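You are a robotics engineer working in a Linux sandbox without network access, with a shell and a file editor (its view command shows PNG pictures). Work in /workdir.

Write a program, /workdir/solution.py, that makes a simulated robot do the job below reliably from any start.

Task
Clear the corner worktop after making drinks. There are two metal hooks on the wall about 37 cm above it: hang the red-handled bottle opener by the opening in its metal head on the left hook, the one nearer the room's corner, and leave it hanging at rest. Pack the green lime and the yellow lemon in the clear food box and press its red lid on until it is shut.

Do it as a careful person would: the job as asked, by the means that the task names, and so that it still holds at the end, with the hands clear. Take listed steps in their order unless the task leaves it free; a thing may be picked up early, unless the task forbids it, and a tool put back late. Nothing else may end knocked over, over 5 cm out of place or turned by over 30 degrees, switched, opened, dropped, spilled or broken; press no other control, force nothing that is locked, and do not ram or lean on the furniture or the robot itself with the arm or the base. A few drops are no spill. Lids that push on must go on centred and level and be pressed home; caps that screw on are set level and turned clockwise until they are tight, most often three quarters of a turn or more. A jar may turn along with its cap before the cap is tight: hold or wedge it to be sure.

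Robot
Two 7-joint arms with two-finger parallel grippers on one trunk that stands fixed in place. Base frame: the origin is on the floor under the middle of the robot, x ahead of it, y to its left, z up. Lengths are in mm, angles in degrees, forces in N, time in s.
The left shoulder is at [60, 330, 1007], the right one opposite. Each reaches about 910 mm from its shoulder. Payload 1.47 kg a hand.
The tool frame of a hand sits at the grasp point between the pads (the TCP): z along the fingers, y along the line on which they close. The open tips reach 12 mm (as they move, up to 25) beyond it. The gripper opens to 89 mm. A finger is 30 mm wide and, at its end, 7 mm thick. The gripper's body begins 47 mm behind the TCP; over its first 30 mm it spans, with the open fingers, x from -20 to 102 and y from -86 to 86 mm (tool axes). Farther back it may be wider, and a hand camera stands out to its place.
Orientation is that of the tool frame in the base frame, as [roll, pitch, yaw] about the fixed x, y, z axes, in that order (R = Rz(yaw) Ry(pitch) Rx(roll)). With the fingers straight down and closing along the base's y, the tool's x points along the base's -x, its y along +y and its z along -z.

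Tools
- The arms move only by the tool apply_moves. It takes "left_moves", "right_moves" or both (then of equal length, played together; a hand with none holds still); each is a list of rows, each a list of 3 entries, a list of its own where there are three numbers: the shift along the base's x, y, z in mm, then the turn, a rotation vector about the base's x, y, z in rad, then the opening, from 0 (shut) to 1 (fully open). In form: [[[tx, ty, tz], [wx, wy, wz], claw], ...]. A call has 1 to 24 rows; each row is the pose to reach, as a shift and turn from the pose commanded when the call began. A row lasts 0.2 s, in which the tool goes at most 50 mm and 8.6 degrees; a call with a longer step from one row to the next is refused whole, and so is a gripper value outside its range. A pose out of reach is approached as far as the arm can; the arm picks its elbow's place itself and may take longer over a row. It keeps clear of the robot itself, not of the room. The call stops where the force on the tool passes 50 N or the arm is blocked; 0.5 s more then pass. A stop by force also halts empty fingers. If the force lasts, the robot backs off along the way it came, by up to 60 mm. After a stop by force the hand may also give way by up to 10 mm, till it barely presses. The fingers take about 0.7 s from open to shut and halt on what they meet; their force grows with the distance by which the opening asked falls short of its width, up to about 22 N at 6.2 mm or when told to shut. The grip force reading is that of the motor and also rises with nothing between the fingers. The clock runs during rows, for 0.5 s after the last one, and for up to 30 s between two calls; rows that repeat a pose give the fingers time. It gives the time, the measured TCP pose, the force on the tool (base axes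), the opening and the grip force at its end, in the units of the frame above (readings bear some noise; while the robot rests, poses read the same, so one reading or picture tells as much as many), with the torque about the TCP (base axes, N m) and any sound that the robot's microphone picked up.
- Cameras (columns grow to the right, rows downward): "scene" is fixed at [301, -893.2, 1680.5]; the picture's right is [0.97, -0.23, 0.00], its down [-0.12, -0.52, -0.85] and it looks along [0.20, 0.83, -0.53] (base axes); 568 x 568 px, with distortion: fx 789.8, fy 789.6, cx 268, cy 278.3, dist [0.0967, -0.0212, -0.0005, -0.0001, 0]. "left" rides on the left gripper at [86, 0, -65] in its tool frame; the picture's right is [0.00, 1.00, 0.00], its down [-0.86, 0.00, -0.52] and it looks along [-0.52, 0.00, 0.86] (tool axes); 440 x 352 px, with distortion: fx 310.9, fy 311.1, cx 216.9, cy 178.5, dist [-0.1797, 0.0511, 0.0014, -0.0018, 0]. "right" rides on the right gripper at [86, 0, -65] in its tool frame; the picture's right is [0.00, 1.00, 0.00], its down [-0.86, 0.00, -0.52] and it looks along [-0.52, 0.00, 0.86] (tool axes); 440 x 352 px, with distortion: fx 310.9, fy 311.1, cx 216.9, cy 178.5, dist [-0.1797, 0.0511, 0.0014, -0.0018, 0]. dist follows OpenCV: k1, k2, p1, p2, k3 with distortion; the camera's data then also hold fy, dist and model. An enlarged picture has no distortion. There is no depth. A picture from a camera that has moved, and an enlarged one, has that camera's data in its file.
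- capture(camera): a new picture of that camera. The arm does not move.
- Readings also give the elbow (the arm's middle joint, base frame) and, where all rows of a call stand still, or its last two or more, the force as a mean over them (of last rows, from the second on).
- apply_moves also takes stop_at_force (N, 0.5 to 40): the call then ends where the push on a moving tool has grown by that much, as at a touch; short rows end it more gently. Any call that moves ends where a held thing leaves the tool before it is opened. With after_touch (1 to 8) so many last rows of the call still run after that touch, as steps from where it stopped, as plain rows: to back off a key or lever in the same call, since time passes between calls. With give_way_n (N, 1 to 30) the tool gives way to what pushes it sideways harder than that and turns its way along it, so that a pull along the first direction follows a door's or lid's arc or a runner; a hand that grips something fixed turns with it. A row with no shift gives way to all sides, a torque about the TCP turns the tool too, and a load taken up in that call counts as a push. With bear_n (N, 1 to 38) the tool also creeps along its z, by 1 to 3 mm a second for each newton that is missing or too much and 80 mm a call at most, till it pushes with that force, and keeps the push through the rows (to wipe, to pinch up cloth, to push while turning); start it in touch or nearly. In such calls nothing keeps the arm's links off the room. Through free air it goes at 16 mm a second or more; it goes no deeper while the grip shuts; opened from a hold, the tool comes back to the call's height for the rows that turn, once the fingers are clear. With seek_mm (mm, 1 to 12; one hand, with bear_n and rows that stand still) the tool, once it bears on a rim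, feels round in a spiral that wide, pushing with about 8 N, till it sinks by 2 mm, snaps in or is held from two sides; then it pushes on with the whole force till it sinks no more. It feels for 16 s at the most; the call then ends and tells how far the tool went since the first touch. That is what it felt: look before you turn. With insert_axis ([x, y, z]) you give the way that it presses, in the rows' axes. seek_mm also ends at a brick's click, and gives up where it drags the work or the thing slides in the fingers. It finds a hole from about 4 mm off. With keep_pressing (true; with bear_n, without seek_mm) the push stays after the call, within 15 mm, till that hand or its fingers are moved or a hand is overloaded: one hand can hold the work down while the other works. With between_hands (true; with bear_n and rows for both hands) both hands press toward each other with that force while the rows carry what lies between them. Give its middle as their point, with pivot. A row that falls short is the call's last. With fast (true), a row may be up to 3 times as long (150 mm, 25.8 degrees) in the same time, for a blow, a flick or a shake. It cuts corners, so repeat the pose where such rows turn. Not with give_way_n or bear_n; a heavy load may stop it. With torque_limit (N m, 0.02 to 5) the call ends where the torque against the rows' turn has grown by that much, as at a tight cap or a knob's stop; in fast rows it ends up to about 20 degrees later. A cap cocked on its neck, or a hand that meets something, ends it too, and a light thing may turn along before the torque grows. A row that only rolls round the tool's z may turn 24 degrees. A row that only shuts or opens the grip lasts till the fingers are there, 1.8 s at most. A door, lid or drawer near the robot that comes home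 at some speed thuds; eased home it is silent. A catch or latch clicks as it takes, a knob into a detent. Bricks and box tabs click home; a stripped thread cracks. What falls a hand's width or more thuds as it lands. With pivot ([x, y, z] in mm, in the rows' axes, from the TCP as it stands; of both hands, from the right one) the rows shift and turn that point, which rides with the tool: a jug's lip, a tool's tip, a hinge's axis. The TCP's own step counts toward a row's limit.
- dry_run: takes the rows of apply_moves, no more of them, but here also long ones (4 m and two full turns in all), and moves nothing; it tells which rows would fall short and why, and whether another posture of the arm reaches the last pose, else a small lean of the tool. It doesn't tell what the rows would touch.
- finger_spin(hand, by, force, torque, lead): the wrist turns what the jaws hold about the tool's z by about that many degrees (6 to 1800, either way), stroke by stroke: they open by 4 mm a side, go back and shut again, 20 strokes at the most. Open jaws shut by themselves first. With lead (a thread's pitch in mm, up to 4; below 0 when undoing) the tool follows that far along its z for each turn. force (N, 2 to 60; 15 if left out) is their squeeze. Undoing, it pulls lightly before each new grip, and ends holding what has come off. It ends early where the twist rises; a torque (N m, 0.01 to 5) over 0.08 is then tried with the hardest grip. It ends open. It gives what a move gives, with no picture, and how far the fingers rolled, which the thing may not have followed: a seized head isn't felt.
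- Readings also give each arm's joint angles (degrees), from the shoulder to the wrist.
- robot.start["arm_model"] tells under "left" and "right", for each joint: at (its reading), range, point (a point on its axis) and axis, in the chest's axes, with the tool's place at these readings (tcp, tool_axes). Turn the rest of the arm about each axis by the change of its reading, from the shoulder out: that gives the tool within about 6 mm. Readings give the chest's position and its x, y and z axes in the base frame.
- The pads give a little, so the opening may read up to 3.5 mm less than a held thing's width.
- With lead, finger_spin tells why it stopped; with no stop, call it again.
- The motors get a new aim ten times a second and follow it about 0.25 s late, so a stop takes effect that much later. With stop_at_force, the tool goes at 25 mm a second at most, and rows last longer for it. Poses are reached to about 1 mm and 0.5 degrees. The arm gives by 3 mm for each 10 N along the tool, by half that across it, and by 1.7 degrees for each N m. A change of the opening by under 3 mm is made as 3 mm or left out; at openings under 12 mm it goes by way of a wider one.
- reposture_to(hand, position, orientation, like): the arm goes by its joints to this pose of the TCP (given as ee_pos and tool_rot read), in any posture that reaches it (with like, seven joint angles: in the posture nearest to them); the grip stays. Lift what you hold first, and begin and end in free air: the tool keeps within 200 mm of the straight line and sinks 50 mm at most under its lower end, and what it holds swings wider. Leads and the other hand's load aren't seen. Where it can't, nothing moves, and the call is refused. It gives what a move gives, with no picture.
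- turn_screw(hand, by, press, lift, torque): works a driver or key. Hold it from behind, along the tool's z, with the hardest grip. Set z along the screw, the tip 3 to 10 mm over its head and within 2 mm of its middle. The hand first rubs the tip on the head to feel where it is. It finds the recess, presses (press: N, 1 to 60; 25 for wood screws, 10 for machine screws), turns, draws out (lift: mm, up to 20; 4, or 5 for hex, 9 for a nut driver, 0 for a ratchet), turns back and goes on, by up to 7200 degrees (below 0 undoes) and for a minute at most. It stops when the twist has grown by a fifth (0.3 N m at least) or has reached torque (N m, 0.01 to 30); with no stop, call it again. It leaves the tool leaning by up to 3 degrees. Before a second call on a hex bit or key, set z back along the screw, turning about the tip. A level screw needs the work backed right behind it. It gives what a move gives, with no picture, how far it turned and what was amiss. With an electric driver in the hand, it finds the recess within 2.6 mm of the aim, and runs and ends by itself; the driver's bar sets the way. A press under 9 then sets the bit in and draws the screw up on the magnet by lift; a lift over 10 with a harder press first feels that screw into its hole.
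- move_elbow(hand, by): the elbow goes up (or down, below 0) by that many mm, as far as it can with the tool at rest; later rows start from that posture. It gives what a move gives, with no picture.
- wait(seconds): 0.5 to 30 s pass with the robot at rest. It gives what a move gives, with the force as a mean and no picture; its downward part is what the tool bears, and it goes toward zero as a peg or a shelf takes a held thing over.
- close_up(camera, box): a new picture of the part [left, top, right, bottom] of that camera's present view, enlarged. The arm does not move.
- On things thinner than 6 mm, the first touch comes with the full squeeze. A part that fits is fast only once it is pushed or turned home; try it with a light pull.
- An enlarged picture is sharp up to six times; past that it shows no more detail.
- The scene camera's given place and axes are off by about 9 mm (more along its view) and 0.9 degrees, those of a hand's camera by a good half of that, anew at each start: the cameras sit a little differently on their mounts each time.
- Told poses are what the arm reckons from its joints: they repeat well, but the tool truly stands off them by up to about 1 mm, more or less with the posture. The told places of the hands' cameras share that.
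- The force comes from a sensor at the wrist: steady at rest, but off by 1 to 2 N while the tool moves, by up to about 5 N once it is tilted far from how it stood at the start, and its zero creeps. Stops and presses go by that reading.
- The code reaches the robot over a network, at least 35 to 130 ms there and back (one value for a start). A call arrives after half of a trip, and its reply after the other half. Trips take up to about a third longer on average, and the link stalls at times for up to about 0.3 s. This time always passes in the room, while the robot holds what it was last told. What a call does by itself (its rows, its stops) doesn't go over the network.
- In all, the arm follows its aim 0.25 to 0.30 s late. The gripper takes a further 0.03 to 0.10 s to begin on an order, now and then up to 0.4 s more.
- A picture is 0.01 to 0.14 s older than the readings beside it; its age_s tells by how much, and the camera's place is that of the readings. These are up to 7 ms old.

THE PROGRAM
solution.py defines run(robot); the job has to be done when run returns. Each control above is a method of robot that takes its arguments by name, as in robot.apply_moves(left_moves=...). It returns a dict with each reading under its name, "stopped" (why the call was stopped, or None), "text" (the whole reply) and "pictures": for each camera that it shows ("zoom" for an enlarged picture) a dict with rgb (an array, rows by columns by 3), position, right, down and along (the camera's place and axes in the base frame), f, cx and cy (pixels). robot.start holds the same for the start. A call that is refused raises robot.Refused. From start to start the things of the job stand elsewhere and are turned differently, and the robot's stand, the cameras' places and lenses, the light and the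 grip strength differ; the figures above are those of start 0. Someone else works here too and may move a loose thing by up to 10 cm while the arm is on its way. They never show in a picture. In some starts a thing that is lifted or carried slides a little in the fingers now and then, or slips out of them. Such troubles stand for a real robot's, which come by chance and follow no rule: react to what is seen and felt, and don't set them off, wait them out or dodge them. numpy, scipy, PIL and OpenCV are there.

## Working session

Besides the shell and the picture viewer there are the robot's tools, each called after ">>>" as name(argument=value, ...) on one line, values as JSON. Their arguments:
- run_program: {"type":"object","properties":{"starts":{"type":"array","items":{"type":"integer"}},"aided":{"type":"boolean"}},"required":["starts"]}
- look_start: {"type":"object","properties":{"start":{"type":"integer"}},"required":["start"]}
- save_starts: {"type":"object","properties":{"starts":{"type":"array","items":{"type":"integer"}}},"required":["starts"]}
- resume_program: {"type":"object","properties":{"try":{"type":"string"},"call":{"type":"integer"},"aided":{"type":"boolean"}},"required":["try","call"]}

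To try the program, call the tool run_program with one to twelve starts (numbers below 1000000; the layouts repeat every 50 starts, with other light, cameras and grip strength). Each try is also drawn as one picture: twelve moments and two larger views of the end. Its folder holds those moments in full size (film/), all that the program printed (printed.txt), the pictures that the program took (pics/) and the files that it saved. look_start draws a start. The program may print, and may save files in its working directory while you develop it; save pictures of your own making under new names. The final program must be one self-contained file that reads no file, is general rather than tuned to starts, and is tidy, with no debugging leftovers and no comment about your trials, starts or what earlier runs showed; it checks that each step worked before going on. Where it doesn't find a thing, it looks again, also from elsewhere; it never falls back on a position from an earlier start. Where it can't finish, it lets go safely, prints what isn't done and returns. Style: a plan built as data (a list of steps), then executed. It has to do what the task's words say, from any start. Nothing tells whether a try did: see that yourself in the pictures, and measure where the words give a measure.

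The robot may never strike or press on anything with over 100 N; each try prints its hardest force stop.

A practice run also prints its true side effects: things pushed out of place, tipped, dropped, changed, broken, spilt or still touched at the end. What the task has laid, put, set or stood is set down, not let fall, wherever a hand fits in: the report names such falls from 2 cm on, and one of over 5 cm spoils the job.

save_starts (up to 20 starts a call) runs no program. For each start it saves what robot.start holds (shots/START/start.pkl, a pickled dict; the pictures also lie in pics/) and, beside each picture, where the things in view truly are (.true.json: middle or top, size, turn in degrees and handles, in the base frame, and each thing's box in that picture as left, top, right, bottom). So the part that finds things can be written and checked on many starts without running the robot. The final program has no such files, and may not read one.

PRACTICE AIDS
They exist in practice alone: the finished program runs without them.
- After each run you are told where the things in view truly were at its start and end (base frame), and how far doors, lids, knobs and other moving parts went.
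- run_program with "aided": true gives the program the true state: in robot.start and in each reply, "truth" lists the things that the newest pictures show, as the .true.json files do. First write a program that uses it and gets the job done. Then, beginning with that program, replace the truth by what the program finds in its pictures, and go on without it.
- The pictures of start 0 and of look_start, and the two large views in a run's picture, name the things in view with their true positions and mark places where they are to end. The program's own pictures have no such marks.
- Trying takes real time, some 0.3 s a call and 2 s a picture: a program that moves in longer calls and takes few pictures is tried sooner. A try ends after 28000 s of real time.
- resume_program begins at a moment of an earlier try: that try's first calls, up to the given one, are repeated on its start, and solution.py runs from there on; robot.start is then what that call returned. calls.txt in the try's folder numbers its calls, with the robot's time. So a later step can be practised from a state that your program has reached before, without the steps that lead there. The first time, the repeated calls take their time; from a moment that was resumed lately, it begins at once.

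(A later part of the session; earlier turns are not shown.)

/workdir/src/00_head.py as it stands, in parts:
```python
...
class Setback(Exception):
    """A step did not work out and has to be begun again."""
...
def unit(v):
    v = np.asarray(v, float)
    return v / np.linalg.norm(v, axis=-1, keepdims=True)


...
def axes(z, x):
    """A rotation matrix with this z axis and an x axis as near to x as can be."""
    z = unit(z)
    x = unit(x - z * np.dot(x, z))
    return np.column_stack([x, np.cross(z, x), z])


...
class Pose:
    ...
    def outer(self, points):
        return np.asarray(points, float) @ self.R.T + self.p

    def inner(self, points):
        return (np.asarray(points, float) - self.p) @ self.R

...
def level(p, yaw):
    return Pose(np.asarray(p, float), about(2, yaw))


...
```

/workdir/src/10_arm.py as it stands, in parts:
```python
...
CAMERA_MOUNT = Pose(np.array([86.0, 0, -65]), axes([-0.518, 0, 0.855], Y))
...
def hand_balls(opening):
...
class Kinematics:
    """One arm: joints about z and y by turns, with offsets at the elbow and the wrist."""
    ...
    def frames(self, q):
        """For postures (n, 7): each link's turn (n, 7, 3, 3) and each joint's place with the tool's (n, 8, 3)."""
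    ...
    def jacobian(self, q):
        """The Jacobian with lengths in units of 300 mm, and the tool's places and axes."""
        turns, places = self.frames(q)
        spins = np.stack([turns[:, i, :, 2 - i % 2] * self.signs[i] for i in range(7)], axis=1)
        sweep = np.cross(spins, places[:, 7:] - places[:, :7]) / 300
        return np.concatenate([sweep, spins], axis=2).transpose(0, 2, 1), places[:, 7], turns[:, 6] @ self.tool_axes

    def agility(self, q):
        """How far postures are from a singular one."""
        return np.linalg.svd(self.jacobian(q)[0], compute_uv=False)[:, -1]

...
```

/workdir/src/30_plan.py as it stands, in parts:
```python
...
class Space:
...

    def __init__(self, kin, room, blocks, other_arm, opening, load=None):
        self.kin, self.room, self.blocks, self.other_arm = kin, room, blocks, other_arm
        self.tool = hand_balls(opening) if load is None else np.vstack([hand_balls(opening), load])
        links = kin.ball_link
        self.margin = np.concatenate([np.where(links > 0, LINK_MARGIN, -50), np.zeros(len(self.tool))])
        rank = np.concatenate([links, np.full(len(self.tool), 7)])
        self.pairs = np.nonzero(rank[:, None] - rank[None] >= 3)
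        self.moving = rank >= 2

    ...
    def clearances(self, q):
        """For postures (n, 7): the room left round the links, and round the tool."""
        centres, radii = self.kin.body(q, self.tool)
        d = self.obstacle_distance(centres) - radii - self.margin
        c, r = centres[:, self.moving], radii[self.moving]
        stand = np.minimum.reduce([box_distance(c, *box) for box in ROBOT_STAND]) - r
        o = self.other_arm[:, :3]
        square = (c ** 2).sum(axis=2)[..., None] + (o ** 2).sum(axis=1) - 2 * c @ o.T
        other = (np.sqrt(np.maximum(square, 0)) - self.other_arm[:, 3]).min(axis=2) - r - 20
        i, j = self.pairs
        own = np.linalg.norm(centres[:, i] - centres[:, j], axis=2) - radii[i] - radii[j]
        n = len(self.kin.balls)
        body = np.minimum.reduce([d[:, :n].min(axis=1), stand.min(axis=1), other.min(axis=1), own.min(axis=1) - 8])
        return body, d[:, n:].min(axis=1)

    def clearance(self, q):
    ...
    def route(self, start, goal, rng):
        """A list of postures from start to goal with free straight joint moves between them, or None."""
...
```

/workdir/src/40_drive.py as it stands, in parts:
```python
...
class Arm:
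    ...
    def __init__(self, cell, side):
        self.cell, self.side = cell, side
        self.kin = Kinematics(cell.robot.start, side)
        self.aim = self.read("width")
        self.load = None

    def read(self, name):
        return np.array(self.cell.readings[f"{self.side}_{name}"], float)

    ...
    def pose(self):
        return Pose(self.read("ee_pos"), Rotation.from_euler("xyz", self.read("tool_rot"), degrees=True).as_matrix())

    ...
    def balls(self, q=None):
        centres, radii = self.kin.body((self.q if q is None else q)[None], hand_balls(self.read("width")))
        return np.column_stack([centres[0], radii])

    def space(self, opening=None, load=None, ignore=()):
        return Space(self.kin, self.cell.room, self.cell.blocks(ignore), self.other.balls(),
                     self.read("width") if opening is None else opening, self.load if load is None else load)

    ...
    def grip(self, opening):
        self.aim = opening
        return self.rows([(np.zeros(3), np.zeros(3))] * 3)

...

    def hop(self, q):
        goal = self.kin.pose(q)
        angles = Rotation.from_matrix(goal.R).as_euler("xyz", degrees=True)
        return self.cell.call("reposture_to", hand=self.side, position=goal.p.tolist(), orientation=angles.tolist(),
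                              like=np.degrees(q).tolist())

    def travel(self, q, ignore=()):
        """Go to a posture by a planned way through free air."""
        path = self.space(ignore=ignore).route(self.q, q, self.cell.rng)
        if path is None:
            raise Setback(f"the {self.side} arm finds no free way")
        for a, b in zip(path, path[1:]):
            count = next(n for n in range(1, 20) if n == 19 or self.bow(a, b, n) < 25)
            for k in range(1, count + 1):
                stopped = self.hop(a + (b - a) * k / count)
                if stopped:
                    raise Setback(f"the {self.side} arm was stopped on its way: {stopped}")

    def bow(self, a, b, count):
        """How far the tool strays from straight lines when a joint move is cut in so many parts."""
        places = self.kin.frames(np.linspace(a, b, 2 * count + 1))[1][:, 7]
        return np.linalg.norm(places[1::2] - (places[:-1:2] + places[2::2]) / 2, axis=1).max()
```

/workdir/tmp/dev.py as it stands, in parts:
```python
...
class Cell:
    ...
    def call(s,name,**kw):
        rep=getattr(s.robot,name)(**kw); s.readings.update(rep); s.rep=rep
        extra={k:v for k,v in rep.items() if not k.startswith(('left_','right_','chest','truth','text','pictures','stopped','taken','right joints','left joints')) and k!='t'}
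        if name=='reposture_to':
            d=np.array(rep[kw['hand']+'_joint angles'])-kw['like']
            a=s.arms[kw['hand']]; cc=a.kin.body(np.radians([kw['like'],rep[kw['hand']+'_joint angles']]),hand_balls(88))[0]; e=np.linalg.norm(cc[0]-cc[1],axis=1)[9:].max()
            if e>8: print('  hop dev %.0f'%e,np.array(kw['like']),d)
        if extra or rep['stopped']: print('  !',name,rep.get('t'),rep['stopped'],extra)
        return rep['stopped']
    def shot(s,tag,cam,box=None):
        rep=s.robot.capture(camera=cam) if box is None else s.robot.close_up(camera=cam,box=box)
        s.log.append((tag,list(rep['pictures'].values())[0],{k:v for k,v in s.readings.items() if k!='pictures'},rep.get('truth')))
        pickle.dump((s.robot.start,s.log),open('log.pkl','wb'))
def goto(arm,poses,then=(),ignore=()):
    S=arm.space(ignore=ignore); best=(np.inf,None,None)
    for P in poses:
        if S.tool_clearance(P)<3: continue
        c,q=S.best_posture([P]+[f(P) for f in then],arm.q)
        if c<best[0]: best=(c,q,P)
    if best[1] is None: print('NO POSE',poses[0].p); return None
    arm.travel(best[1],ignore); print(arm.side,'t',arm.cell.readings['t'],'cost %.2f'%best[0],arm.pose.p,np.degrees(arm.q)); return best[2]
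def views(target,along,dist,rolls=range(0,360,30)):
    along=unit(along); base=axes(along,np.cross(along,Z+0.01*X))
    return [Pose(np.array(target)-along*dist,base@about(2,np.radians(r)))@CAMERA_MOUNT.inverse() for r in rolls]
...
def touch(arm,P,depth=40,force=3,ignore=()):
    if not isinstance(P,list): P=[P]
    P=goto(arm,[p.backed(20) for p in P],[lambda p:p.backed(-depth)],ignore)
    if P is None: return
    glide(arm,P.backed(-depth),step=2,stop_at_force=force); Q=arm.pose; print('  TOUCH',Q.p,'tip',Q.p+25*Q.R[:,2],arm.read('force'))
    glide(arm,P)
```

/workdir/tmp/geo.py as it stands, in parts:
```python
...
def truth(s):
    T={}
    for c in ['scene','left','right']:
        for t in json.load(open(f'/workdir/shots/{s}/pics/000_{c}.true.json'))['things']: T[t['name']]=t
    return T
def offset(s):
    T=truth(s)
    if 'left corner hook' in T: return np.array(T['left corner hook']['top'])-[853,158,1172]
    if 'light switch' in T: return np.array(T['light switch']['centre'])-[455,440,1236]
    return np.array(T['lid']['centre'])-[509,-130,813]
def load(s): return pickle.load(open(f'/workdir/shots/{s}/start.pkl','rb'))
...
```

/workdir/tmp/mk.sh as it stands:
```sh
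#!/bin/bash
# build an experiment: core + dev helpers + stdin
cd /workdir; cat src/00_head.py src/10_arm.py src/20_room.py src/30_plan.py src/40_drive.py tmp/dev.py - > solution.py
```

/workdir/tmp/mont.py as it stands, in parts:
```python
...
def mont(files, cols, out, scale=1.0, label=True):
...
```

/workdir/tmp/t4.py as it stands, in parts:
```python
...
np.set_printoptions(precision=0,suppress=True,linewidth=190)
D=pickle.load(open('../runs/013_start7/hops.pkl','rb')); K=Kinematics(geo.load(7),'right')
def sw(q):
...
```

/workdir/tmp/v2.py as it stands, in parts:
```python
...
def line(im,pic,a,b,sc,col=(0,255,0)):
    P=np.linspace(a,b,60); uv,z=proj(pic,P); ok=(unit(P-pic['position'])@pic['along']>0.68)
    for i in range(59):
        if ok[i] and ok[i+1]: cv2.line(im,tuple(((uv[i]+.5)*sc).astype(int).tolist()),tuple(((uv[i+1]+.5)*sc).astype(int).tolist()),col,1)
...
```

View /workdir/tmp/m1.png

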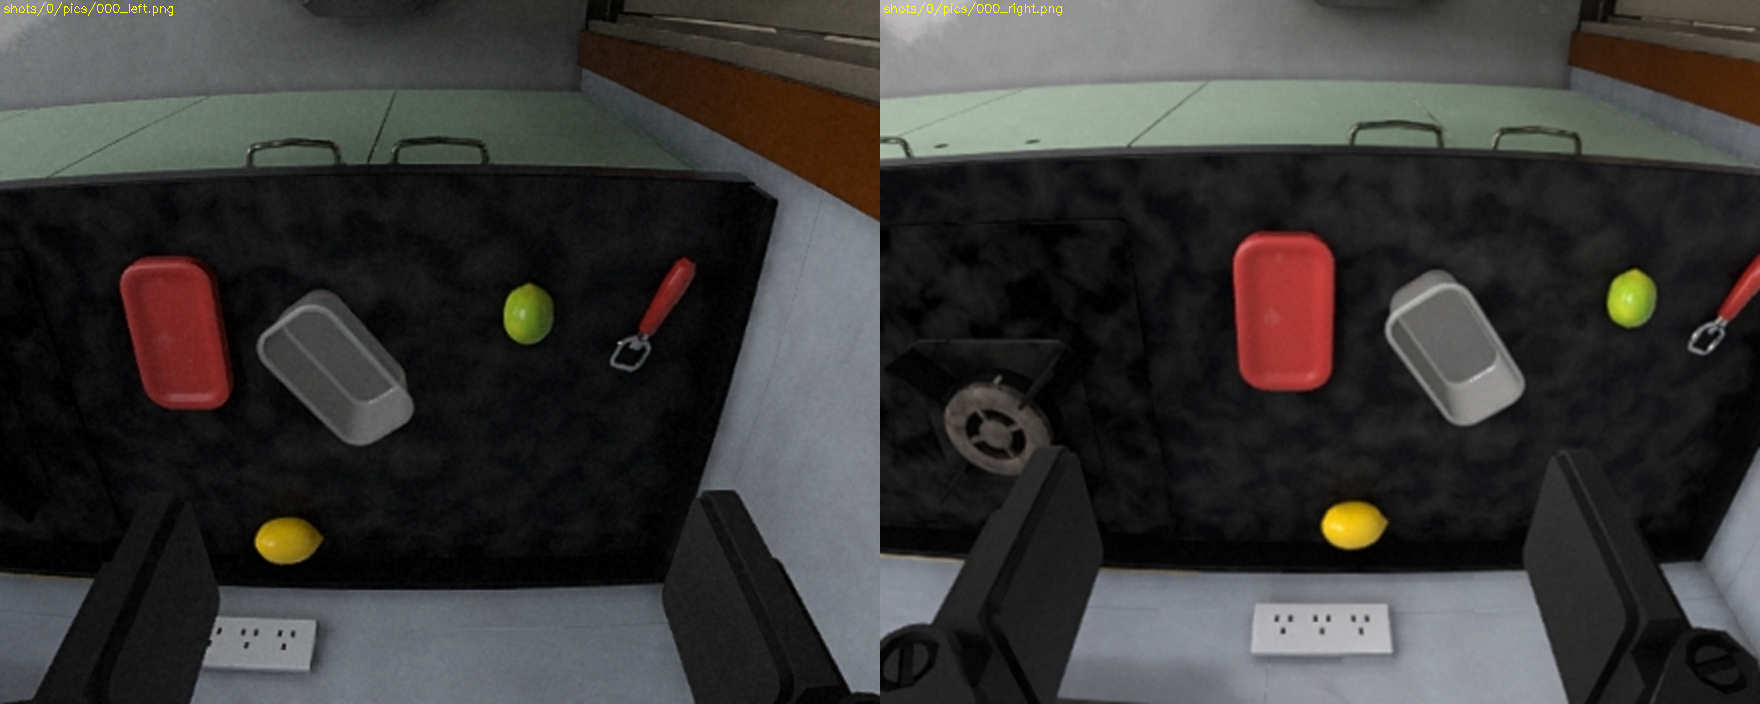

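```bash
cd /workdir/tmp && python3 t4.py | head -80; cat t3.py; sed -n '/^def run/,$p' ../solution.py
```

```text
  8 [-96. -44.   1.  83.  29.  56.  26.] sw -159 -> -166 E [ 19. 164. 248.] W [  5.   9. 563.] T [  58. -234.  632.]
  5 [ 37. -57. -37.  74. -77. 128.  40.] sw 110 -> 110 E [-158. -159.  196.] W [ -52. -312.  493.] T [  -3. -453.  282.]
 90 [ -37.   56. -142.   74.   76.  128.  -40.] sw -109 -> -77 E [ 156. -159.  197.] W [  46. -312.  494.] T [  -2. -452.  282.]
  9 [-121.  -41.    9.   75.   24.   46.   38.] sw -108 -> -105 E [ 85. 126. 256.] W [ 61.  -7. 580.] T [  27. -234.  697.]
  3 [-50. -46.  29.  76. -16.  30.  58.] sw -96 -> -96 E [-95. 152. 238.] W [ 75. 191. 543.] T [262. 143. 713.]
  1 [-55. -50.  41.  81. -20.  17.  53.] sw -91 -> -91 E [-87. 182. 219.] W [120. 258. 492.] T [310. 279. 666.]
  2 [-16. -42. -73.  36.  38. 130.  43.] sw 87 -> 87 E [-192.    2.  228.] W [-407.  -74.  495.] T [-177. -188.  465.]
999 [-42. -54. -81.  36.  41. 133.  17.] sw 86  E [-207.  119.  178.] W [-483.  187.  384.] T [-331.  -21.  401.]
  2 [-22. -17.  -4.  36.  63. 106.  77.] sw 84 -> 90 E [-35.  10. 295.] W [ -5. -13. 645.] T [199. 143. 617.]
  6 [-34. -42. -78.  33.  30. 145.   8.] sw 84 -> 87 E [-185.   65.  224.] W [-421.   81.  484.] T [-249.  -88.  390.]
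  2 [-43. -45. -80.  36.  29. 140.  26.] sw 82 -> 83 E [-183.  100.  212.] W [-432.  147.  455.] T [-293.  -58.  380.]
  4 [-69. -48. -28.  91.  21. 114. 144.] sw 82 -> 81 E [-90. 164. 231.] W [-186.  -33.  505.] T [ -29. -170.  354.]
  2 [-78. -40. -31.  76.  21. 140. 125.] sw 81 -> 81 E [-59. 145. 253.] W [-197.   11.  547.] T [-63. -85. 348.]
243 [-81. -59.  58. 102. -70.  16.  87.] sw -78 -> -12 E [  8. 241. 174.] W [318. 195. 333.] T [550. 117. 416.]
  3 [-81. -59.  61. 102. -29.  -0.  90.] sw -78 -> -78 E [ 10. 243. 171.] W [325. 206. 321.] T [568. 208. 408.]
  3 [-30. -40. -79.  40.  30. 127.  44.] sw 78 -> 79 E [-184.   46.  229.] W [-418.   -0.  487.] T [-255. -189.  423.]
 26 [-69. -58.  59. 101. -50.  12.  95.] sw -77 -> -71 E [-43. 234. 179.] W [271. 262. 335.] T [517. 260. 412.]
  9 [-69. -38. -20.  78.  37. 101. 148.] sw 74 -> 71 E [-67. 128. 260.] W [-118.  -46.  561.] T [  71. -202.  481.]
  4 [-40. -54. -89.  55.   3. 112.   9.] sw 73 -> 74 E [-215.  113.  172.] W [-526.   68.  329.] T [-464. -153.  212.]
  3 [-43. -42. -87.  39.  23. 131.  30.] sw 72 -> 74 E [-177.   94.  220.] W [-432.  120.  460.] T [-339. -100.  361.]
  4 [-41. -40. -82.  45.  25. 135.  24.] sw 72 -> 74 E [-171.   81.  230.] W [-421.   54.  475.] T [-281. -133.  365.]
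  5 [-82. -43. -37.  88.   8. 129. 124.] sw 71 -> 71 E [-54. 164. 242.] W [-237.    1.  494.] T [-142. -116.  284.]
  2 [-56. -46. -84.  55.  15. 103.  12.] sw 71 -> 72 E [-160.  141.  208.] W [-448.  148.  408.] T [-460.  -99.  332.]
 11 [-71. -54.  64. 102. -39.  10.  83.] sw -70 -> -68 E [-28. 227. 190.] W [299. 246. 317.] T [550. 247. 376.]
  1 [-62. -52.  67.  96. -12.   4.  94.] sw -69 -> -69 E [-59. 215. 197.] W [248. 320. 332.] T [474. 405. 422.]
 11 [-50. -48. -86.  58.  -4. 123.  21.] sw 69 -> 65 E [-179.  133.  197.] W [-483.  104.  372.] T [-424.  -76.  196.]
 27 [-43. -52. -90.  62.  10. 104.  -3.] sw 67 -> 58 E [-204.  117.  182.] W [-517.   46.  325.] T [-466. -186.  223.]
  2 [-74. -40. -25.  87.  29. 104. 147.] sw 66 -> 66 E [-64. 142. 254.] W [-154.  -61.  526.] T [  -0. -228.  404.]
 27 [-77. -54.  61. 116. -36.  -7.  65.] sw -65 -> -64 E [ -4. 227. 192.] W [322. 131. 280.] T [577. 125. 318.]
  7 [-76. -54.  70. 113. -50.  -7.  86.] sw -64 -> -65 E [ -9. 232. 186.] W [335. 198. 247.] T [591. 234. 236.]
  3 [-71. -47.  58.  99. -71.  18.  97.] sw -64 -> -65 E [-21. 200. 220.] W [297. 194. 369.] T [540. 145. 441.]
  7 [-72. -51.  63. 108. -49. -10.  90.] sw -64 -> -64 E [-22. 216. 204.] W [312. 193. 308.] T [561. 257. 335.]
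  7 [-16. -39. -98.  36.  51. 126.   2.] sw 64 -> 68 E [-197.    1.  223.] W [-443.  -70.  463.] T [-241. -232.  454.]
999 [ -34.  -53.   41.  121. -105.   76.  113.] sw -62  E [-156.  146.  207.] W [164. 195. 345.] T [262.  50. 534.]
 54 [ -76.  -54.   58.  133. -104.  111.  135.] sw -59 -> -47 E [-10. 226. 194.] W [297.  58. 221.] T [213. -52. 439.]
 91 [-41. -54.  51. 132. -80.  66. 113.] sw -58 -> -39 E [-139.  173.  198.] W [207. 189. 255.] T [362.   5. 348.]
208 [ 64.  61. -73. 111. -51. 143. -71.] sw -57 -> -8 E [161. 214. 129.] W [461.  71.  16.] T [271. -16. 168.]
188 [-77. -51.  62. 128. -67. 103.  26.] sw -56 -> -15 E [ -2. 217. 204.] W [318.  75. 225.] T [ 211. -142.  315.]
155 [-29.  56. -69.  87. -43. 129.  77.] sw -53 -> -5 E [ 198. -167.  146.] W [ 172. -514.  100.] T [ -36. -369.  152.]
 40 [ -67.   38.  -90.   91. -103.   47.  126.] sw -47 -> -35 E [  23. -187.  230.] W [-277. -362.  285.] T [-517. -374.  379.]
999 [-100.   60.  -53.   54.  -98.   91.  147.] sw -45  E [ -87. -258.  121.] W [-320. -519.  135.] T [-490. -463.  321.]
999 [ -40.  -28.   74.  144. -114.  125.  130.] sw -28  E [-63. 117. 266.] W [232. 201.  95.] T [322.  88. 309.]
999 [-16.  24. -35.  44.  70. 144.  91.] sw -20  E [144. -72. 250.] W [ 366. -243.  462.] T [410. -55. 291.]
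 46 [-58.  -1.  45.  30. -17.  44.  45.] sw -5 -> -166 E [ 47.  -5. 294.] W [145. -21. 631.] T [343. -99. 777.]
from t1 import *
np.set_printoptions(precision=0,suppress=True,linewidth=190)
D=pickle.load(open(sys.argv[1],'rb')); K=Kinematics(geo.load(7),'right'); E=[]
for q0,q,g,t,st in D:
    if g is None: print('refused',np.degrees(q0),np.degrees(q)); continue
    cc=K.body(np.array([q,g]),hand_balls(88))[0]; e=np.linalg.norm(cc[0]-cc[1],axis=1)[9:].max(); E.append(e)
    if e>25 or st: print('%3.0f'%e,'from',np.degrees(q0),'want',np.degrees(q),'dev',np.degrees(g-q),'ag %.2f'%K.agility(q[None])[0],'t %.1f'%t,K.frames(q[None])[1][0,3]-K.shoulder,st or '')
print(np.percentile(E,[50,75,90,95,99]))
def run(robot):
    room=Pose(np.array([877+50,452,800.])); c=Cell(robot,room); L,R=c.arms['left'],c.arms['right']
    c.things=[('all',(Pose(np.array([600,100,830.])),np.array([300,500,35])))]
    base=np.array([-70,10,0,80,0,70,0.]); R.travel(np.radians(base))
    rng=np.random.default_rng(1); D=[]; S=R.space()
    lo=np.radians([-130,-60,-110,30,-120,-40,-160]); hi=np.radians([-10,80,110,150,120,150,160])
    while len(D)<400:
        q0=R.q; q=q0+rng.normal(size=7)*np.radians(rng.choice([6,12,25]))
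        if (q<lo).any() or (q>hi).any():
            q=np.clip(q,lo+0.1,hi-0.1)
        line=np.linspace(q0,q,12)
        if S.clearance(line[3:]).min()<20 or R.bow(q0,q,1)>40 or R.kin.pose(q).p[2]<850: continue
        t0=c.readings['t']; goal=R.kin.pose(q)
        try:
            rep=robot.reposture_to(hand='right',position=goal.p.tolist(),orientation=Rotation.from_matrix(goal.R).as_euler('xyz',degrees=True).tolist(),like=np.degrees(q).tolist()); c.readings.update(rep)
            D.append((q0,q,R.q,rep['t']-t0,rep['stopped']))
        except robot.Refused as e: D.append((q0,q,None,0,str(e)))
    pickle.dump(D,open('hops.pkl','wb'))
```

```bash
cd /workdir/tmp && cat > t5.py <<'E'
from t1 import *
np.set_printoptions(precision=1,suppress=True,linewidth=190)
D=pickle.load(open('../runs/013_start7/hops.pkl','rb')); K=Kinematics(geo.load(7),'right')
import matplotlib; matplotlib.use('Agg'); import matplotlib.pyplot as plt
def sw(q):
    P=K.frames(q[None])[1][0]-K.shoulder; w=unit(P[4]); e=P[3]-w*(P[3]@w); u=unit(Z-w*w[2]); return np.degrees(np.arctan2(np.cross(u,e)@w,u@e))
A=[]
for q0,q,g,t,st in D:
    if g is None or st: continue
    J=K.jacobian(q[None])[0][0]; n=np.linalg.svd(J)[2][-1]
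    if sw(q+0.01*n)<sw(q): n=-n
    A.append((sw(q),np.degrees(n@(g-q)),np.degrees(n@(q0-q)),np.degrees(np.linalg.norm((g-q)-n*(n@(g-q)))),np.degrees(n@(-q)),K.agility(q[None])[0],t))
A=np.array(A); f,ax=plt.subplots(2,3,figsize=(15,9)); ax=ax.ravel()
for a,i,n in zip(ax,(0,2,3,4,5,6),('sw','n.(q0-q)','offnull','n.-q','ag','t')): a.plot(A[:,i],A[:,1],'.'); a.set_title(n); a.set_ylim(-12,12); a.grid()
plt.savefig('m1.png')
E
python3 t5.py || echo nomatplotlib
```

```text
nomatplotlibTraceback (most recent call last):
  File "/workdir/tmp/t5.py", line 4, in <module>
    import matplotlib; matplotlib.use('Agg'); import matplotlib.pyplot as plt
    ^^^^^^^^^^^^^^^^^
ModuleNotFoundError: No module named 'matplotlib'
```

```bash
cd /workdir/tmp && cat > plot.py <<'E'
import cv2, numpy as np
def plot(series,title='',size=(520,380),xlim=None,ylim=None,equal=False):
    W,H=size; im=np.full((H,W,3),255,np.uint8); cols=[(200,0,0),(0,0,220),(0,150,0),(0,150,200),(160,0,160),(0,0,0),(150,150,0),(100,100,255)]
    xs=np.concatenate([np.ravel(s[0]) for s in series]); ys=np.concatenate([np.ravel(s[1]) for s in series])
    x0,x1=xlim or (xs.min(),xs.max()+1e-9); y0,y1=ylim or (ys.min(),ys.max()+1e-9)
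    if equal:
        k=max((x1-x0)/(W-50),(y1-y0)/(H-40)); xm,ym=(x0+x1)/2,(y0+y1)/2; x0,x1,y0,y1=xm-k*(W-50)/2,xm+k*(W-50)/2,ym-k*(H-40)/2,ym+k*(H-40)/2
    f=lambda x,y:(int(np.clip(40+(x-x0)/(x1-x0)*(W-50),-9,W+9)),int(np.clip(H-22-(y-y0)/(y1-y0)*(H-40),-9,H+9)))
    def ticks(a,b):
        st=10**np.floor(np.log10((b-a)/4)); st*=[m for m in (1,2,5,10) if (b-a)/(st*m)<=12][0]; return np.arange(np.ceil(a/st),np.floor(b/st)+1)*st
    for x in ticks(x0,x1): cv2.line(im,f(x,y0),f(x,y1),(225,225,225)); cv2.putText(im,'%g'%round(x,4),(f(x,y0)[0]-10,H-6),0,0.35,0)
    for y in ticks(y0,y1): cv2.line(im,f(x0,y),f(x1,y),(225,225,225)); cv2.putText(im,'%g'%round(y,4),(2,f(x0,y)[1]+3),0,0.35,0)
    for k,s in enumerate(series):
        P=[f(x,y) for x,y in zip(np.ravel(s[0]),np.ravel(s[1]))]; st=s[2] if len(s)>2 else '.'
        if '.' in st:
            for p in P: cv2.circle(im,p,2,cols[k%8],-1)
        if '-' in st: cv2.polylines(im,[np.array(P)],False,cols[k%8],1,cv2.LINE_AA)
    cv2.putText(im,title,(45,13),0,0.45,0); return im
E
python3 - <<'E'
import re
s=open('/workdir/tmp/t5.py').read()
s=s.replace("import matplotlib; matplotlib.use('Agg'); import matplotlib.pyplot as plt","from plot import plot; from mont import mont")
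s=s[:s.index('A=np.array(A)')]+"A=np.array(A); mont([plot([(A[:,i],A[:,1])],n,ylim=(-12,12)) for i,n in zip((0,2,3,4,5,6),('sw','n.(q0-q)','offnull','n.-q','ag','t'))],3,'m1.png')\n"
open('/workdir/tmp/t5.py','w').write(s)
E
python3 t5.py
```

```text
(no output)
```

View /workdir/tmp/m1.png

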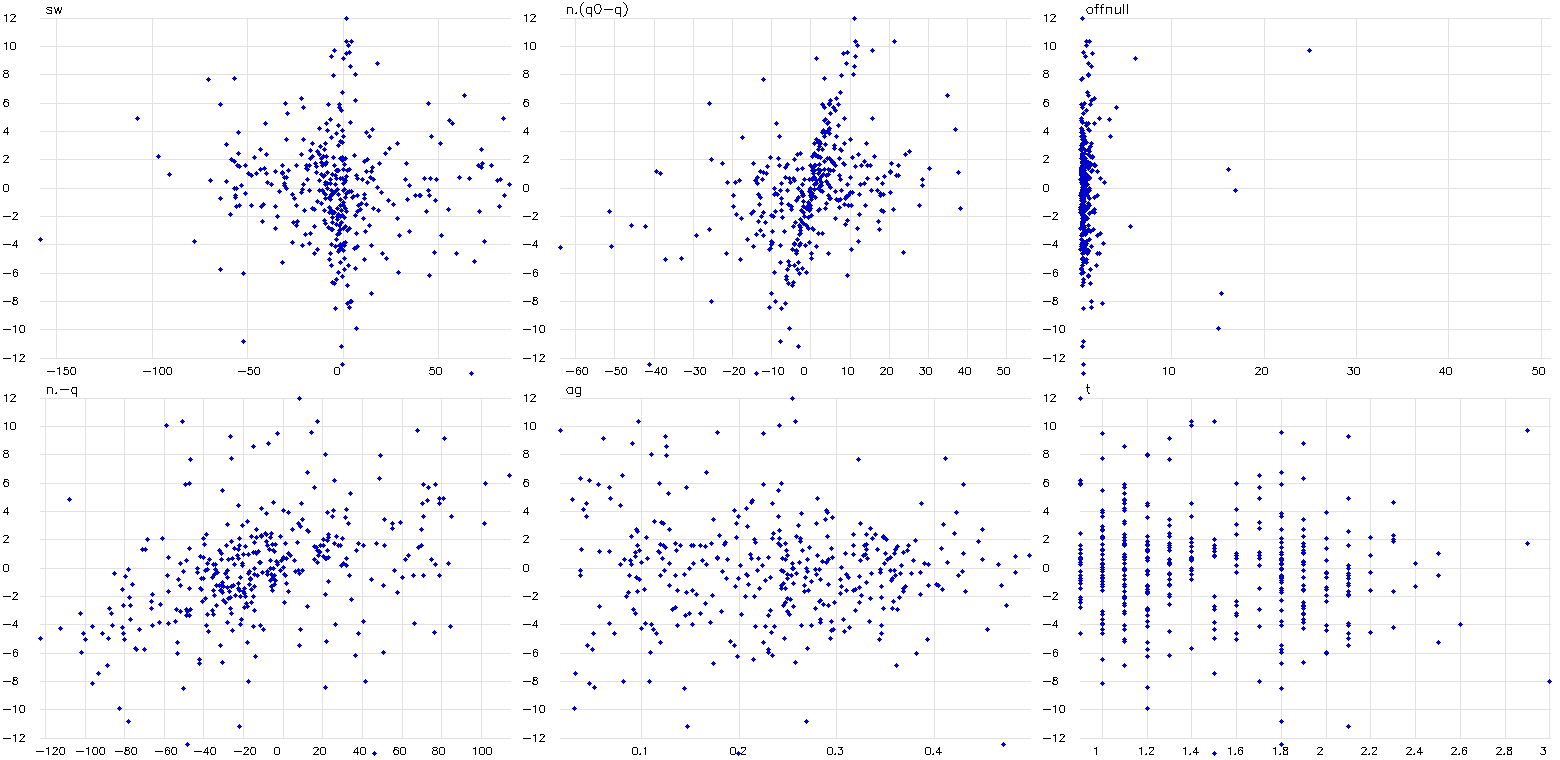

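```bash
cd /workdir && python3 - <<'E'
import re
p='src/30_plan.py'; s=open(p).read()
s=s.replace("""    def __init__(self, kin, room, blocks, other_arm, opening, load=None):
        self.kin, self.room, self.blocks, self.other_arm = kin, room, blocks, other_arm
""","""    def __init__(self, kin, room, blocks, other_arm, opening, load=None, shunned=()):
        self.kin, self.room, self.blocks, self.other_arm, self.shunned = kin, room, blocks, other_arm, shunned
""")
s=s.replace("""        return body, d[:, n:].min(axis=1)
""","""        for posture in self.shunned:
            body = np.minimum(body, 300 * (np.linalg.norm(q - posture, axis=1) - 0.2))
        return body, d[:, n:].min(axis=1)
""")
open(p,'w').write(s)
p='src/40_drive.py'; s=open(p).read()
s=s.replace("""        self.load = None

    def read""","""        self.load = None
        self.shunned = []

    def read""")
s=s.replace("self.load if load is None else load)","self.load if load is None else load,\n                     self.shunned)")
a=s.index("    def hop(self, q):"); b=s.index("    def bow(")
s=s[:a]+'''    def hop(self, q):
        """Move the joints to a posture nearby. Tells whether the arm took that posture."""
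        goal = self.kin.pose(q)
        angles = Rotation.from_matrix(goal.R).as_euler("xyz", degrees=True)
        try:
            stopped = self.cell.call("reposture_to", hand=self.side, position=goal.p.tolist(),
                                     orientation=angles.tolist(), like=np.degrees(q).tolist())
        except self.cell.robot.Refused:
            return False
        if stopped:
            raise Setback(f"the {self.side} arm was stopped on its way: {stopped}")
        return np.linalg.norm(self.balls()[9:, :3] - self.balls(q)[9:, :3], axis=1).max() < 35

    def travel(self, goal, ignore=()):
        """Go to a posture by a planned way through free air."""
        for _ in range(4):
            space = self.space(ignore=ignore)
            path = space.route(self.q, goal, self.cell.rng)
            if path is None:
                break
            stops = []
            for a, b in zip(path, path[1:]):
                count = next((n for n in range(1, 20) if self.bow(a, b, n) < 25), 20)
                stops += list(np.linspace(a, b, count + 1)[1:])
            missed = next((q for q in stops if not self.hop(q)), None)
            if missed is None:
                return
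            self.shunned.append(missed)
            if np.linalg.norm(missed - goal) < 0.25:
                break
        raise Setback(f"the {self.side} arm finds no free way")

'''+s[b:]
open(p,'w').write(s)
p='tmp/dev.py'; s=open(p).read()
s=s.replace("""        rep=getattr(s.robot,name)(**kw); s.readings""","""        try: rep=getattr(s.robot,name)(**kw)
        except s.robot.Refused as e: print('  REFUSED',name,kw.get('like'),e); raise
        s.readings""")
s=s.replace("""def goto(arm,poses,then=(),ignore=()):
""","""def goto(arm,poses,then=(),ignore=()):
    for k in range(3):
        try: return goto1(arm,poses,then,ignore)
        except Setback as e: print('SETBACK',e)
def goto1(arm,poses,then=(),ignore=()):
""")
open(p,'w').write(s)
E
python3 - <<'E'
import sys; sys.path.insert(0,'/workdir/tmp')
import geo, numpy as np
print(geo.load(0)['arm_model']['left']['range'])
for s in (0,7,10,13,18,24,2,4,6,8):
    T=geo.truth(s); print(s,geo.offset(s),{k[:6]:(v.get('centre',v.get('top')),v.get('yaw')) for k,v in T.items() if k!='light switch'})
print(geo.truth(7))
E
cat runs/011_start18/printed.txt | head -60; cat runs/012_start7/printed.txt | head -60
```

```text
[[-175.0, 175.0], [-116.0, 118.0], [-175.0, 175.0], [-3.0, 181.0], [-175.0, 175.0], [-95.0, 178.0], [-175.0, 175.0]]
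0 [0. 0. 0.] {'bottle': ([489.0, 364.0, 812.0], -20.0), 'lime': ([480.0, 230.0, 823.0], 0.0), 'food b': ([533.0, 42.0, 830.0], 36.0), 'lemon': ([798.0, -46.0, 828.0], -97.0)}
7 [50.  0.  0.] {'bottle': ([848.0, 226.0, 812.0], -63.0), 'left c': ([903.0, 158.0, 1172.0], -90.0), 'lime': ([657.0, 216.0, 823.0], 96.0), 'food b': ([485.0, 17.0, 830.0], 4.0), 'lemon': ([765.0, -81.0, 828.0], 178.0)}
10 [0. 0. 0.] {'bottle': ([665.0, 299.0, 812.0], -7.0), 'left c': ([853.0, 158.0, 1172.0], -90.0), 'lime': ([421.0, 209.0, 823.0], 94.0), 'food b': ([536.0, 30.0, 830.0], -150.0), 'lemon': ([797.0, -114.0, 828.0], -177.0)}
13 [-100.  100.    0.] {'bottle': ([691.0, 384.0, 812.0], 83.0), 'left c': ([753.0, 258.0, 1172.0], -90.0), 'lime': ([385.0, 468.0, 823.0], -93.0), 'food b': ([526.0, 240.0, 830.0], 29.0), 'lemon': ([698.0, 112.0, 828.0], 2.0), 'lid': ([409.0, -30.0, 813.0], 0.0)}
18 [-50.  50.   0.] {'bottle': ([518.0, 436.0, 812.0], -162.0), 'left c': ([803.0, 208.0, 1172.0], -90.0), 'lime': ([370.0, 373.0, 823.0], 5.0), 'food b': ([386.0, 63.0, 830.0], 173.0), 'lemon': ([671.0, 39.0, 828.0], -2.0)}
24 [0. 0. 0.] {'bottle': ([571.0, 186.0, 812.0], 134.0), 'left c': ([853.0, 158.0, 1172.0], -90.0), 'lime': ([394.0, 257.0, 823.0], -99.0), 'food b': ([395.0, 42.0, 830.0], -88.0), 'lemon': ([710.0, 0.0, 828.0], 0.0)}
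2 [-50.  50.   0.] {'bottle': ([522.0, 317.0, 812.0], 93.0), 'left c': ([803.0, 208.0, 1172.0], -90.0), 'lime': ([650.0, 301.0, 823.0], -179.0), 'food b': ([621.0, 164.0, 830.0], -162.0), 'lemon': ([596.0, 3.0, 828.0], 97.0)}
4 [-50.  50.   0.] {'bottle': ([522.0, 378.0, 812.0], -162.0), 'left c': ([803.0, 208.0, 1172.0], -90.0), 'lime': ([430.0, 280.0, 823.0], 0.0), 'food b': ([398.0, 134.0, 830.0], -152.0), 'lemon': ([685.0, 87.0, 828.0], -96.0), 'lid': ([459.0, -80.0, 813.0], 0.0)}
6 [ 0. 50.  0.] {'bottle': ([481.0, 247.0, 812.0], 29.0), 'lime': ([392.0, 352.0, 823.0], 88.0), 'food b': ([506.0, 79.0, 830.0], -62.0), 'lemon': ([733.0, 150.0, 828.0], -96.0), 'lid': ([509.0, -80.0, 813.0], 0.0)}
8 [ 0. 50.  0.] {'bottle': ([679.0, 184.0, 812.0], -80.0), 'left c': ([853.0, 208.0, 1172.0], -90.0), 'lime': ([555.0, 218.0, 823.0], -99.0), 'food b': ([532.0, 89.0, 830.0], 179.0), 'lemon': ([779.0, 111.0, 828.0], 0.0)}
{'bottle opener': {'name': 'bottle opener', 'centre': [848.0, 226.0, 812.0], 'size': [140.0, 41.0, 23.0], 'yaw': -63.0, 'tilt': 0, 'foot_top_z': [800.0, 823.0], 'handles': [[834.0, 254.0, 811.0]], 'box': [306, 272, 329, 285]}, 'left corner hook': {'name': 'left corner hook', 'top': [903.0, 158.0, 1172.0], 'size': [8.0, 26.0], 'yaw': -90.0}, 'lime': {'name': 'lime', 'centre': [657.0, 216.0, 823.0], 'size': [59.0, 48.0, 46.0], 'yaw': 96.0, 'tilt': 0, 'foot_top_z': [800.0, 846.0], 'box': [334, 211, 361, 233]}, 'food box': {'name': 'food box', 'centre': [485.0, 17.0, 830.0], 'size': [162.0, 90.0, 61.0], 'yaw': 4.0, 'tilt': 0, 'foot_top_z': [800.0, 861.0], 'box': [246, 114, 298, 199]}, 'lemon': {'name': 'lemon', 'centre': [765.0, -81.0, 828.0], 'size': [84.0, 58.0, 57.0], 'yaw': 178.0, 'tilt': 0, 'foot_top_z': [800.0, 857.0], 'box': [206, 245, 230, 272]}, 'light switch':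 {'name': 'light switch', 'centre': [505.0, 440.0, 1236.0], 'moves': 'turns', 'axis': [1.0, 0.0, 0.0], 'pivot': [505.0, 442.0, 1236.0], 'now': 6.0, 'shut_open': [-6.0, 6.0]}}
  hop dev 10 [ 67.7  32.9 -50.1 101.6 -36.1 139.8 -91.7] [-2.8 -1.3  3.3 -0.5 -0.1  1.3  2. ]
  hop dev 208 [ 63.9  60.9 -73.2 111.3 -51.4 142.7 -71.3] [-45.1 -30.5  57.1 -10.3  12.9  31.6  50.9]
Traceback (most recent call last):
  File "solution.py", line 520, in run
    goto(L,views([200,-330,1230],[-0.15,-1,0],650)); c.shot('a','left')
    ~~~~^^^^^^^^^^^^^^^^^^^^^^^^^^^^^^^^^^^^^^^^^^^
  File "solution.py", line 503, in goto
    arm.travel(best[1],ignore); print(arm.side,'t',arm.cell.readings['t'],'cost %.2f'%best[0],arm.pose.p,np.degrees(arm.q)); return best[2]
    ~~~~~~~~~~^^^^^^^^^^^^^^^^
  File "solution.py", line 466, in travel
    stopped = self.hop(a + (b - a) * k / count)
  File "solution.py", line 455, in hop
    return self.cell.call("reposture_to", hand=self.side, position=goal.p.tolist(), orientation=angles.tolist(),
           ~~~~~~~~~~~~~~^^^^^^^^^^^^^^^^^^^^^^^^^^^^^^^^^^^^^^^^^^^^^^^^^^^^^^^^^^^^^^^^^^^^^^^^^^^^^^^^^^^^^^^
  File "solution.py", line 484, in call
    rep=getattr(s.robot,name)(**kw); s.readings.update(rep); s.rep=rep
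Refused: it found no way there; nothing moved
want [-41.4 -13.8 -37.9  80.  -11.8  90.7   8. ] got [-41.9 -14.  -37.4  80.3 -11.9  90.4   8. ] [  16. -334. 1301.]
want [-15.8 -21.4 -51.6  79.3 -23.9  93.9  16. ] got [-17.6 -20.8 -50.7  79.6 -23.   93.3  15.4] [ -21.9 -346.9 1293. ]
  hop dev 8 [  0.8 -30.7 -54.2  78.  -37.   99.7  24. ] [-2.3  1.2  0.2  0.5  1.8 -1.2 -1.1]
want [  0.8 -30.7 -54.2  78.  -37.   99.7  24. ] got [ -1.5 -29.5 -54.   78.5 -35.2  98.5  22.9] [ -57.8 -369.1 1276.9]
  hop dev 9 [ 15.9 -41.7 -50.5  76.3 -52.3 109.3  32. ] [-2.2  1.2 -0.5  0.6  1.9 -1.7 -0.9]
want [ 15.9 -41.7 -50.5  76.3 -52.3 109.3  32. ] got [ 13.7 -40.5 -51.   76.9 -50.4 107.6  31.1] [ -91.  -409.1 1251. ]
  hop dev 15 [ 36.9 -56.7 -37.4  74.  -76.8 128.2  40. ] [-3.1  1.9 -2.3  0.2  4.  -3.  -0.7]
want [ 36.9 -56.7 -37.4  74.  -76.8 128.2  40. ] got [ 33.8 -54.8 -39.7  74.2 -72.8 125.2  39.3] [-100.8 -478.  1209.1]
want [-137.6  -13.5   36.6   80.    11.7   90.7   -8. ] got [-131.3  -12.7   31.9   80.3   10.1   90.3   -6.8] [  94.9 -333.1 1303. ]
  hop dev 19 [-164.1  -21.    51.2   79.3   23.8   93.9  -16. ] [ 7.8  2.9 -3.5  0.5 -4.  -1.5  2.7]
want [-164.1  -21.    51.2   79.3   23.8   93.9  -16. ] got [-156.3  -18.1   47.7   79.8   19.8   92.4  -13.3] [ 128.1 -343.  1296.2]
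want [  -1.1   30.3 -125.8   78.    36.9   99.7  -24. ] got [   0.1   29.5 -125.8   78.1   35.7   99.1  -23.2] [ 177.9 -372.  1276.8]
  hop dev 14 [ -16.2   41.3 -129.3   76.3   52.2  109.2  -32. ] [ 3.  -2.4  1.3  0.2 -3.5 -2.3  1.8]
want [ -16.2   41.3 -129.3   76.3   52.2  109.2  -32. ] got [ -13.2   38.9 -128.    76.5   48.7  106.9  -30.2] [ 205. -407. 1255.]
  hop dev 90 [ -37.2   56.2 -142.2   74.    76.5  128.   -40. ] [ 18.9 -13.3  12.    1.9 -22.1 -17.2   7.2]
want [ -37.2   56.2 -142.2   74.    76.5  128.   -40. ] got [ -18.3   42.9 -130.2   75.9   54.4  110.8  -32.8] [ 212.9 -423.  1245. ]
right t 36.9 cost 0.76 [ 213.5 -647.8 1145.6] [-12.4  62.6 -69.4  74.7 -35.9 145.4  32.4]
right t 39.5 cost 0.31 [  20.5 -749.1 1239.7] [-56.9  68.1 -68.2  53.5 -63.8 144.7  31.7]
right t 47.6 cost 0.73 [ 216.3 -344.7 1335.3] [-55.5 -36.2 -14.8 107.   60.  140.5  52.6]
```

```bash
cd /workdir/tmp && cat > t6.py <<'E'
from t1 import *
from plot import plot; from mont import mont
np.set_printoptions(precision=3,suppress=True,linewidth=190)
D=pickle.load(open('../runs/013_start7/hops.pkl','rb')); K=Kinematics(geo.load(7),'right')
N=[];Q=[];d=[];d0=[];bad=[]
for q0,q,g,t,st in D:
    if g is not None and st: continue
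    n=np.linalg.svd(K.jacobian(q[None])[0][0])[2][-1]
    N.append(n);Q.append(q);d.append(n@(g-q) if g is not None else 9); d0.append(n@(q0-q))
    bad.append(g is None or np.linalg.norm(np.diff(K.body(np.array([q,g]),hand_balls(88))[0],axis=0)[0],axis=1)[9:].max()>35)
N,Q,d,d0,bad=map(np.array,(N,Q,d,d0,bad))
use=~bad&(np.abs(d-d0)>0.03)&(np.abs(d0)>0.15)
f=lambda x:-(N*(x[:7]*Q-x[7:])).sum(1)
r=least_squares(lambda x:(f(x)-d)[use],np.r_[np.ones(7)*0.03,np.zeros(7)],loss='cauchy',f_scale=0.005)
print(use.sum(),r.x[:7],np.degrees(r.x[7:]/r.x[:7]))
p=np.degrees(f(r.x)); print(p[bad])
mont([plot([(p[use],np.degrees(d[use])),(p[~use&~bad],np.degrees(d[~use&~bad])),(p[bad],11*np.ones(bad.sum()))],ylim=(-12,12),size=(800,600))],1,'m1.png')
E
python3 t6.py
```

```text
145 [0.061 0.058 0.057 0.145 0.044 0.06  0.059] [ -2.443  28.332   2.313 108.18   10.242  49.123  10.317]
[ 4.831  3.469 -1.149  1.72   1.611 -3.761 -0.233  1.215 -0.568 -1.216  1.451  1.493]
```

View /workdir/tmp/m1.png

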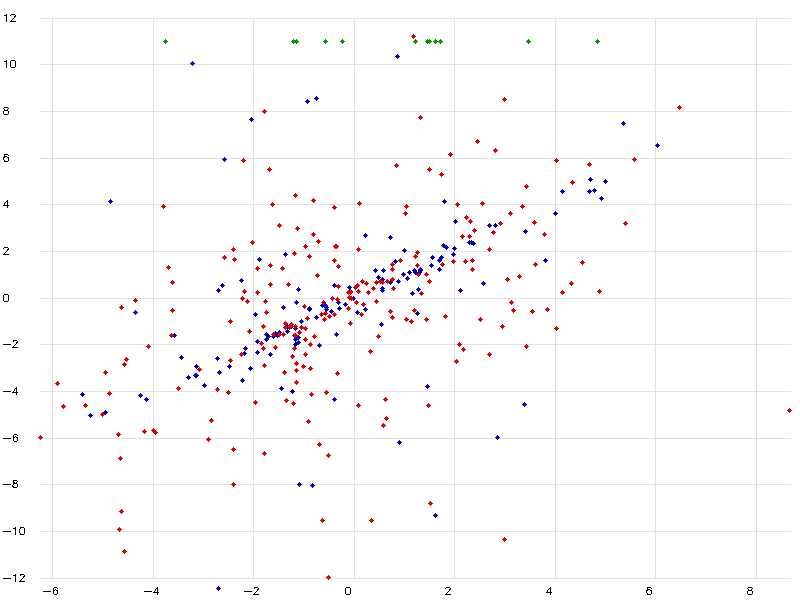

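```bash
cd /workdir && python3 - <<'E'
p='tmp/dev.py'; s=open(p).read()
s+='''
def known(robot):
    T={t['name']:t for t in robot.start['truth']}; out=[]
    for n,t in T.items():
        if 'size' in t and len(t['size'])==3: out.append((n,(level(t['centre'],np.radians(t['yaw'])),np.array(t['size'])/2)))
    return T,out
def zoomat(c,tag,cam,point,width):
    a=c.arms[cam]; v=(a.pose@CAMERA_MOUNT).inner(point); u=216.9+311*v[0]/v[2]; w=178.5+311*v[1]/v[2]; h=311*width/v[2]/2
    u=np.clip(u,h,440-h); w=np.clip(w,.8*h,352-.8*h)
    c.shot(tag,cam,[int(u-h),int(w-.8*h),int(u+h),int(w+.8*h)])
'''
open(p,'w').write(s)
E
tmp/mk.sh <<'E'
def run(robot):
    off=np.array([-50,50,0]); room=Pose(np.array([877,452,800.])+off); c=Cell(robot,room); L,R=c.arms['left'],c.arms['right']
    T,c.things=known(robot); lid=np.array([509,-130,813.])+off; hook=np.array([853,158,1172.])+off
    c.things.append(('lid',(Pose(lid),np.array([85,49,14.])))); c.things.append(('hook',(Pose(hook+[10,-95,20]),np.array([18,140,45.]))))
    print(T)
    # lid with the right hand
    for k,(al,d) in enumerate((([0,0,-1],230),([0.7,0,-0.7],230),([0,0.8,-0.6],230),([0,1,-0.25],300),([1,0,-0.25],260),([-0.5,0.1,-0.8],230))):
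        if goto(R,views(lid,al,d)): c.shot(f'lid{k}','right'); zoomat(c,f'lidz{k}','right',lid,200)
    R.travel(np.radians([-40,-20,0,70,0,90,0]))
    for k,(al,d) in enumerate((([1,0,0],200),([0.7,-0.7,0],200),([0.4,-0.9,0],250),([0.7,0.7,0],200),([0.7,0,-0.7],200),([0.7,0,0.7],200))):
        if goto(L,views(hook,al,d)): c.shot(f'hook{k}','left'); zoomat(c,f'hookz{k}','left',hook+[10,0,5],90)
    for n in ('food box','bottle opener'):
        p=np.array(T[n]['centre'])
        for k,(al,d) in enumerate((([0,0,-1],230),([0.6,0,-0.8],230),([0,0.6,-0.8],230),([0,-0.6,-0.8],230))):
            if goto(L,views(p,al,d)): c.shot(f'{n[:4]}{k}','left'); zoomat(c,f'{n[:4]}z{k}','left',p,200)
    L.grip(0)
    touch(L,[Pose(room.outer([-25,-200,200]),axes(X,v)) for v in (Z,Y,-Y,-Z)],depth=25)
    touch(L,[Pose(room.outer([-150,-25,200]),axes([0.6,1,-.5],v)) for v in (Z,X,-X,-Z,-Y)],depth=25)
    touch(L,[Pose(room.outer([-250,-250,25]),axes(-Z,v)) for v in (X,Y,-Y,-X)],depth=25)
E
```

```text
(no output)
```

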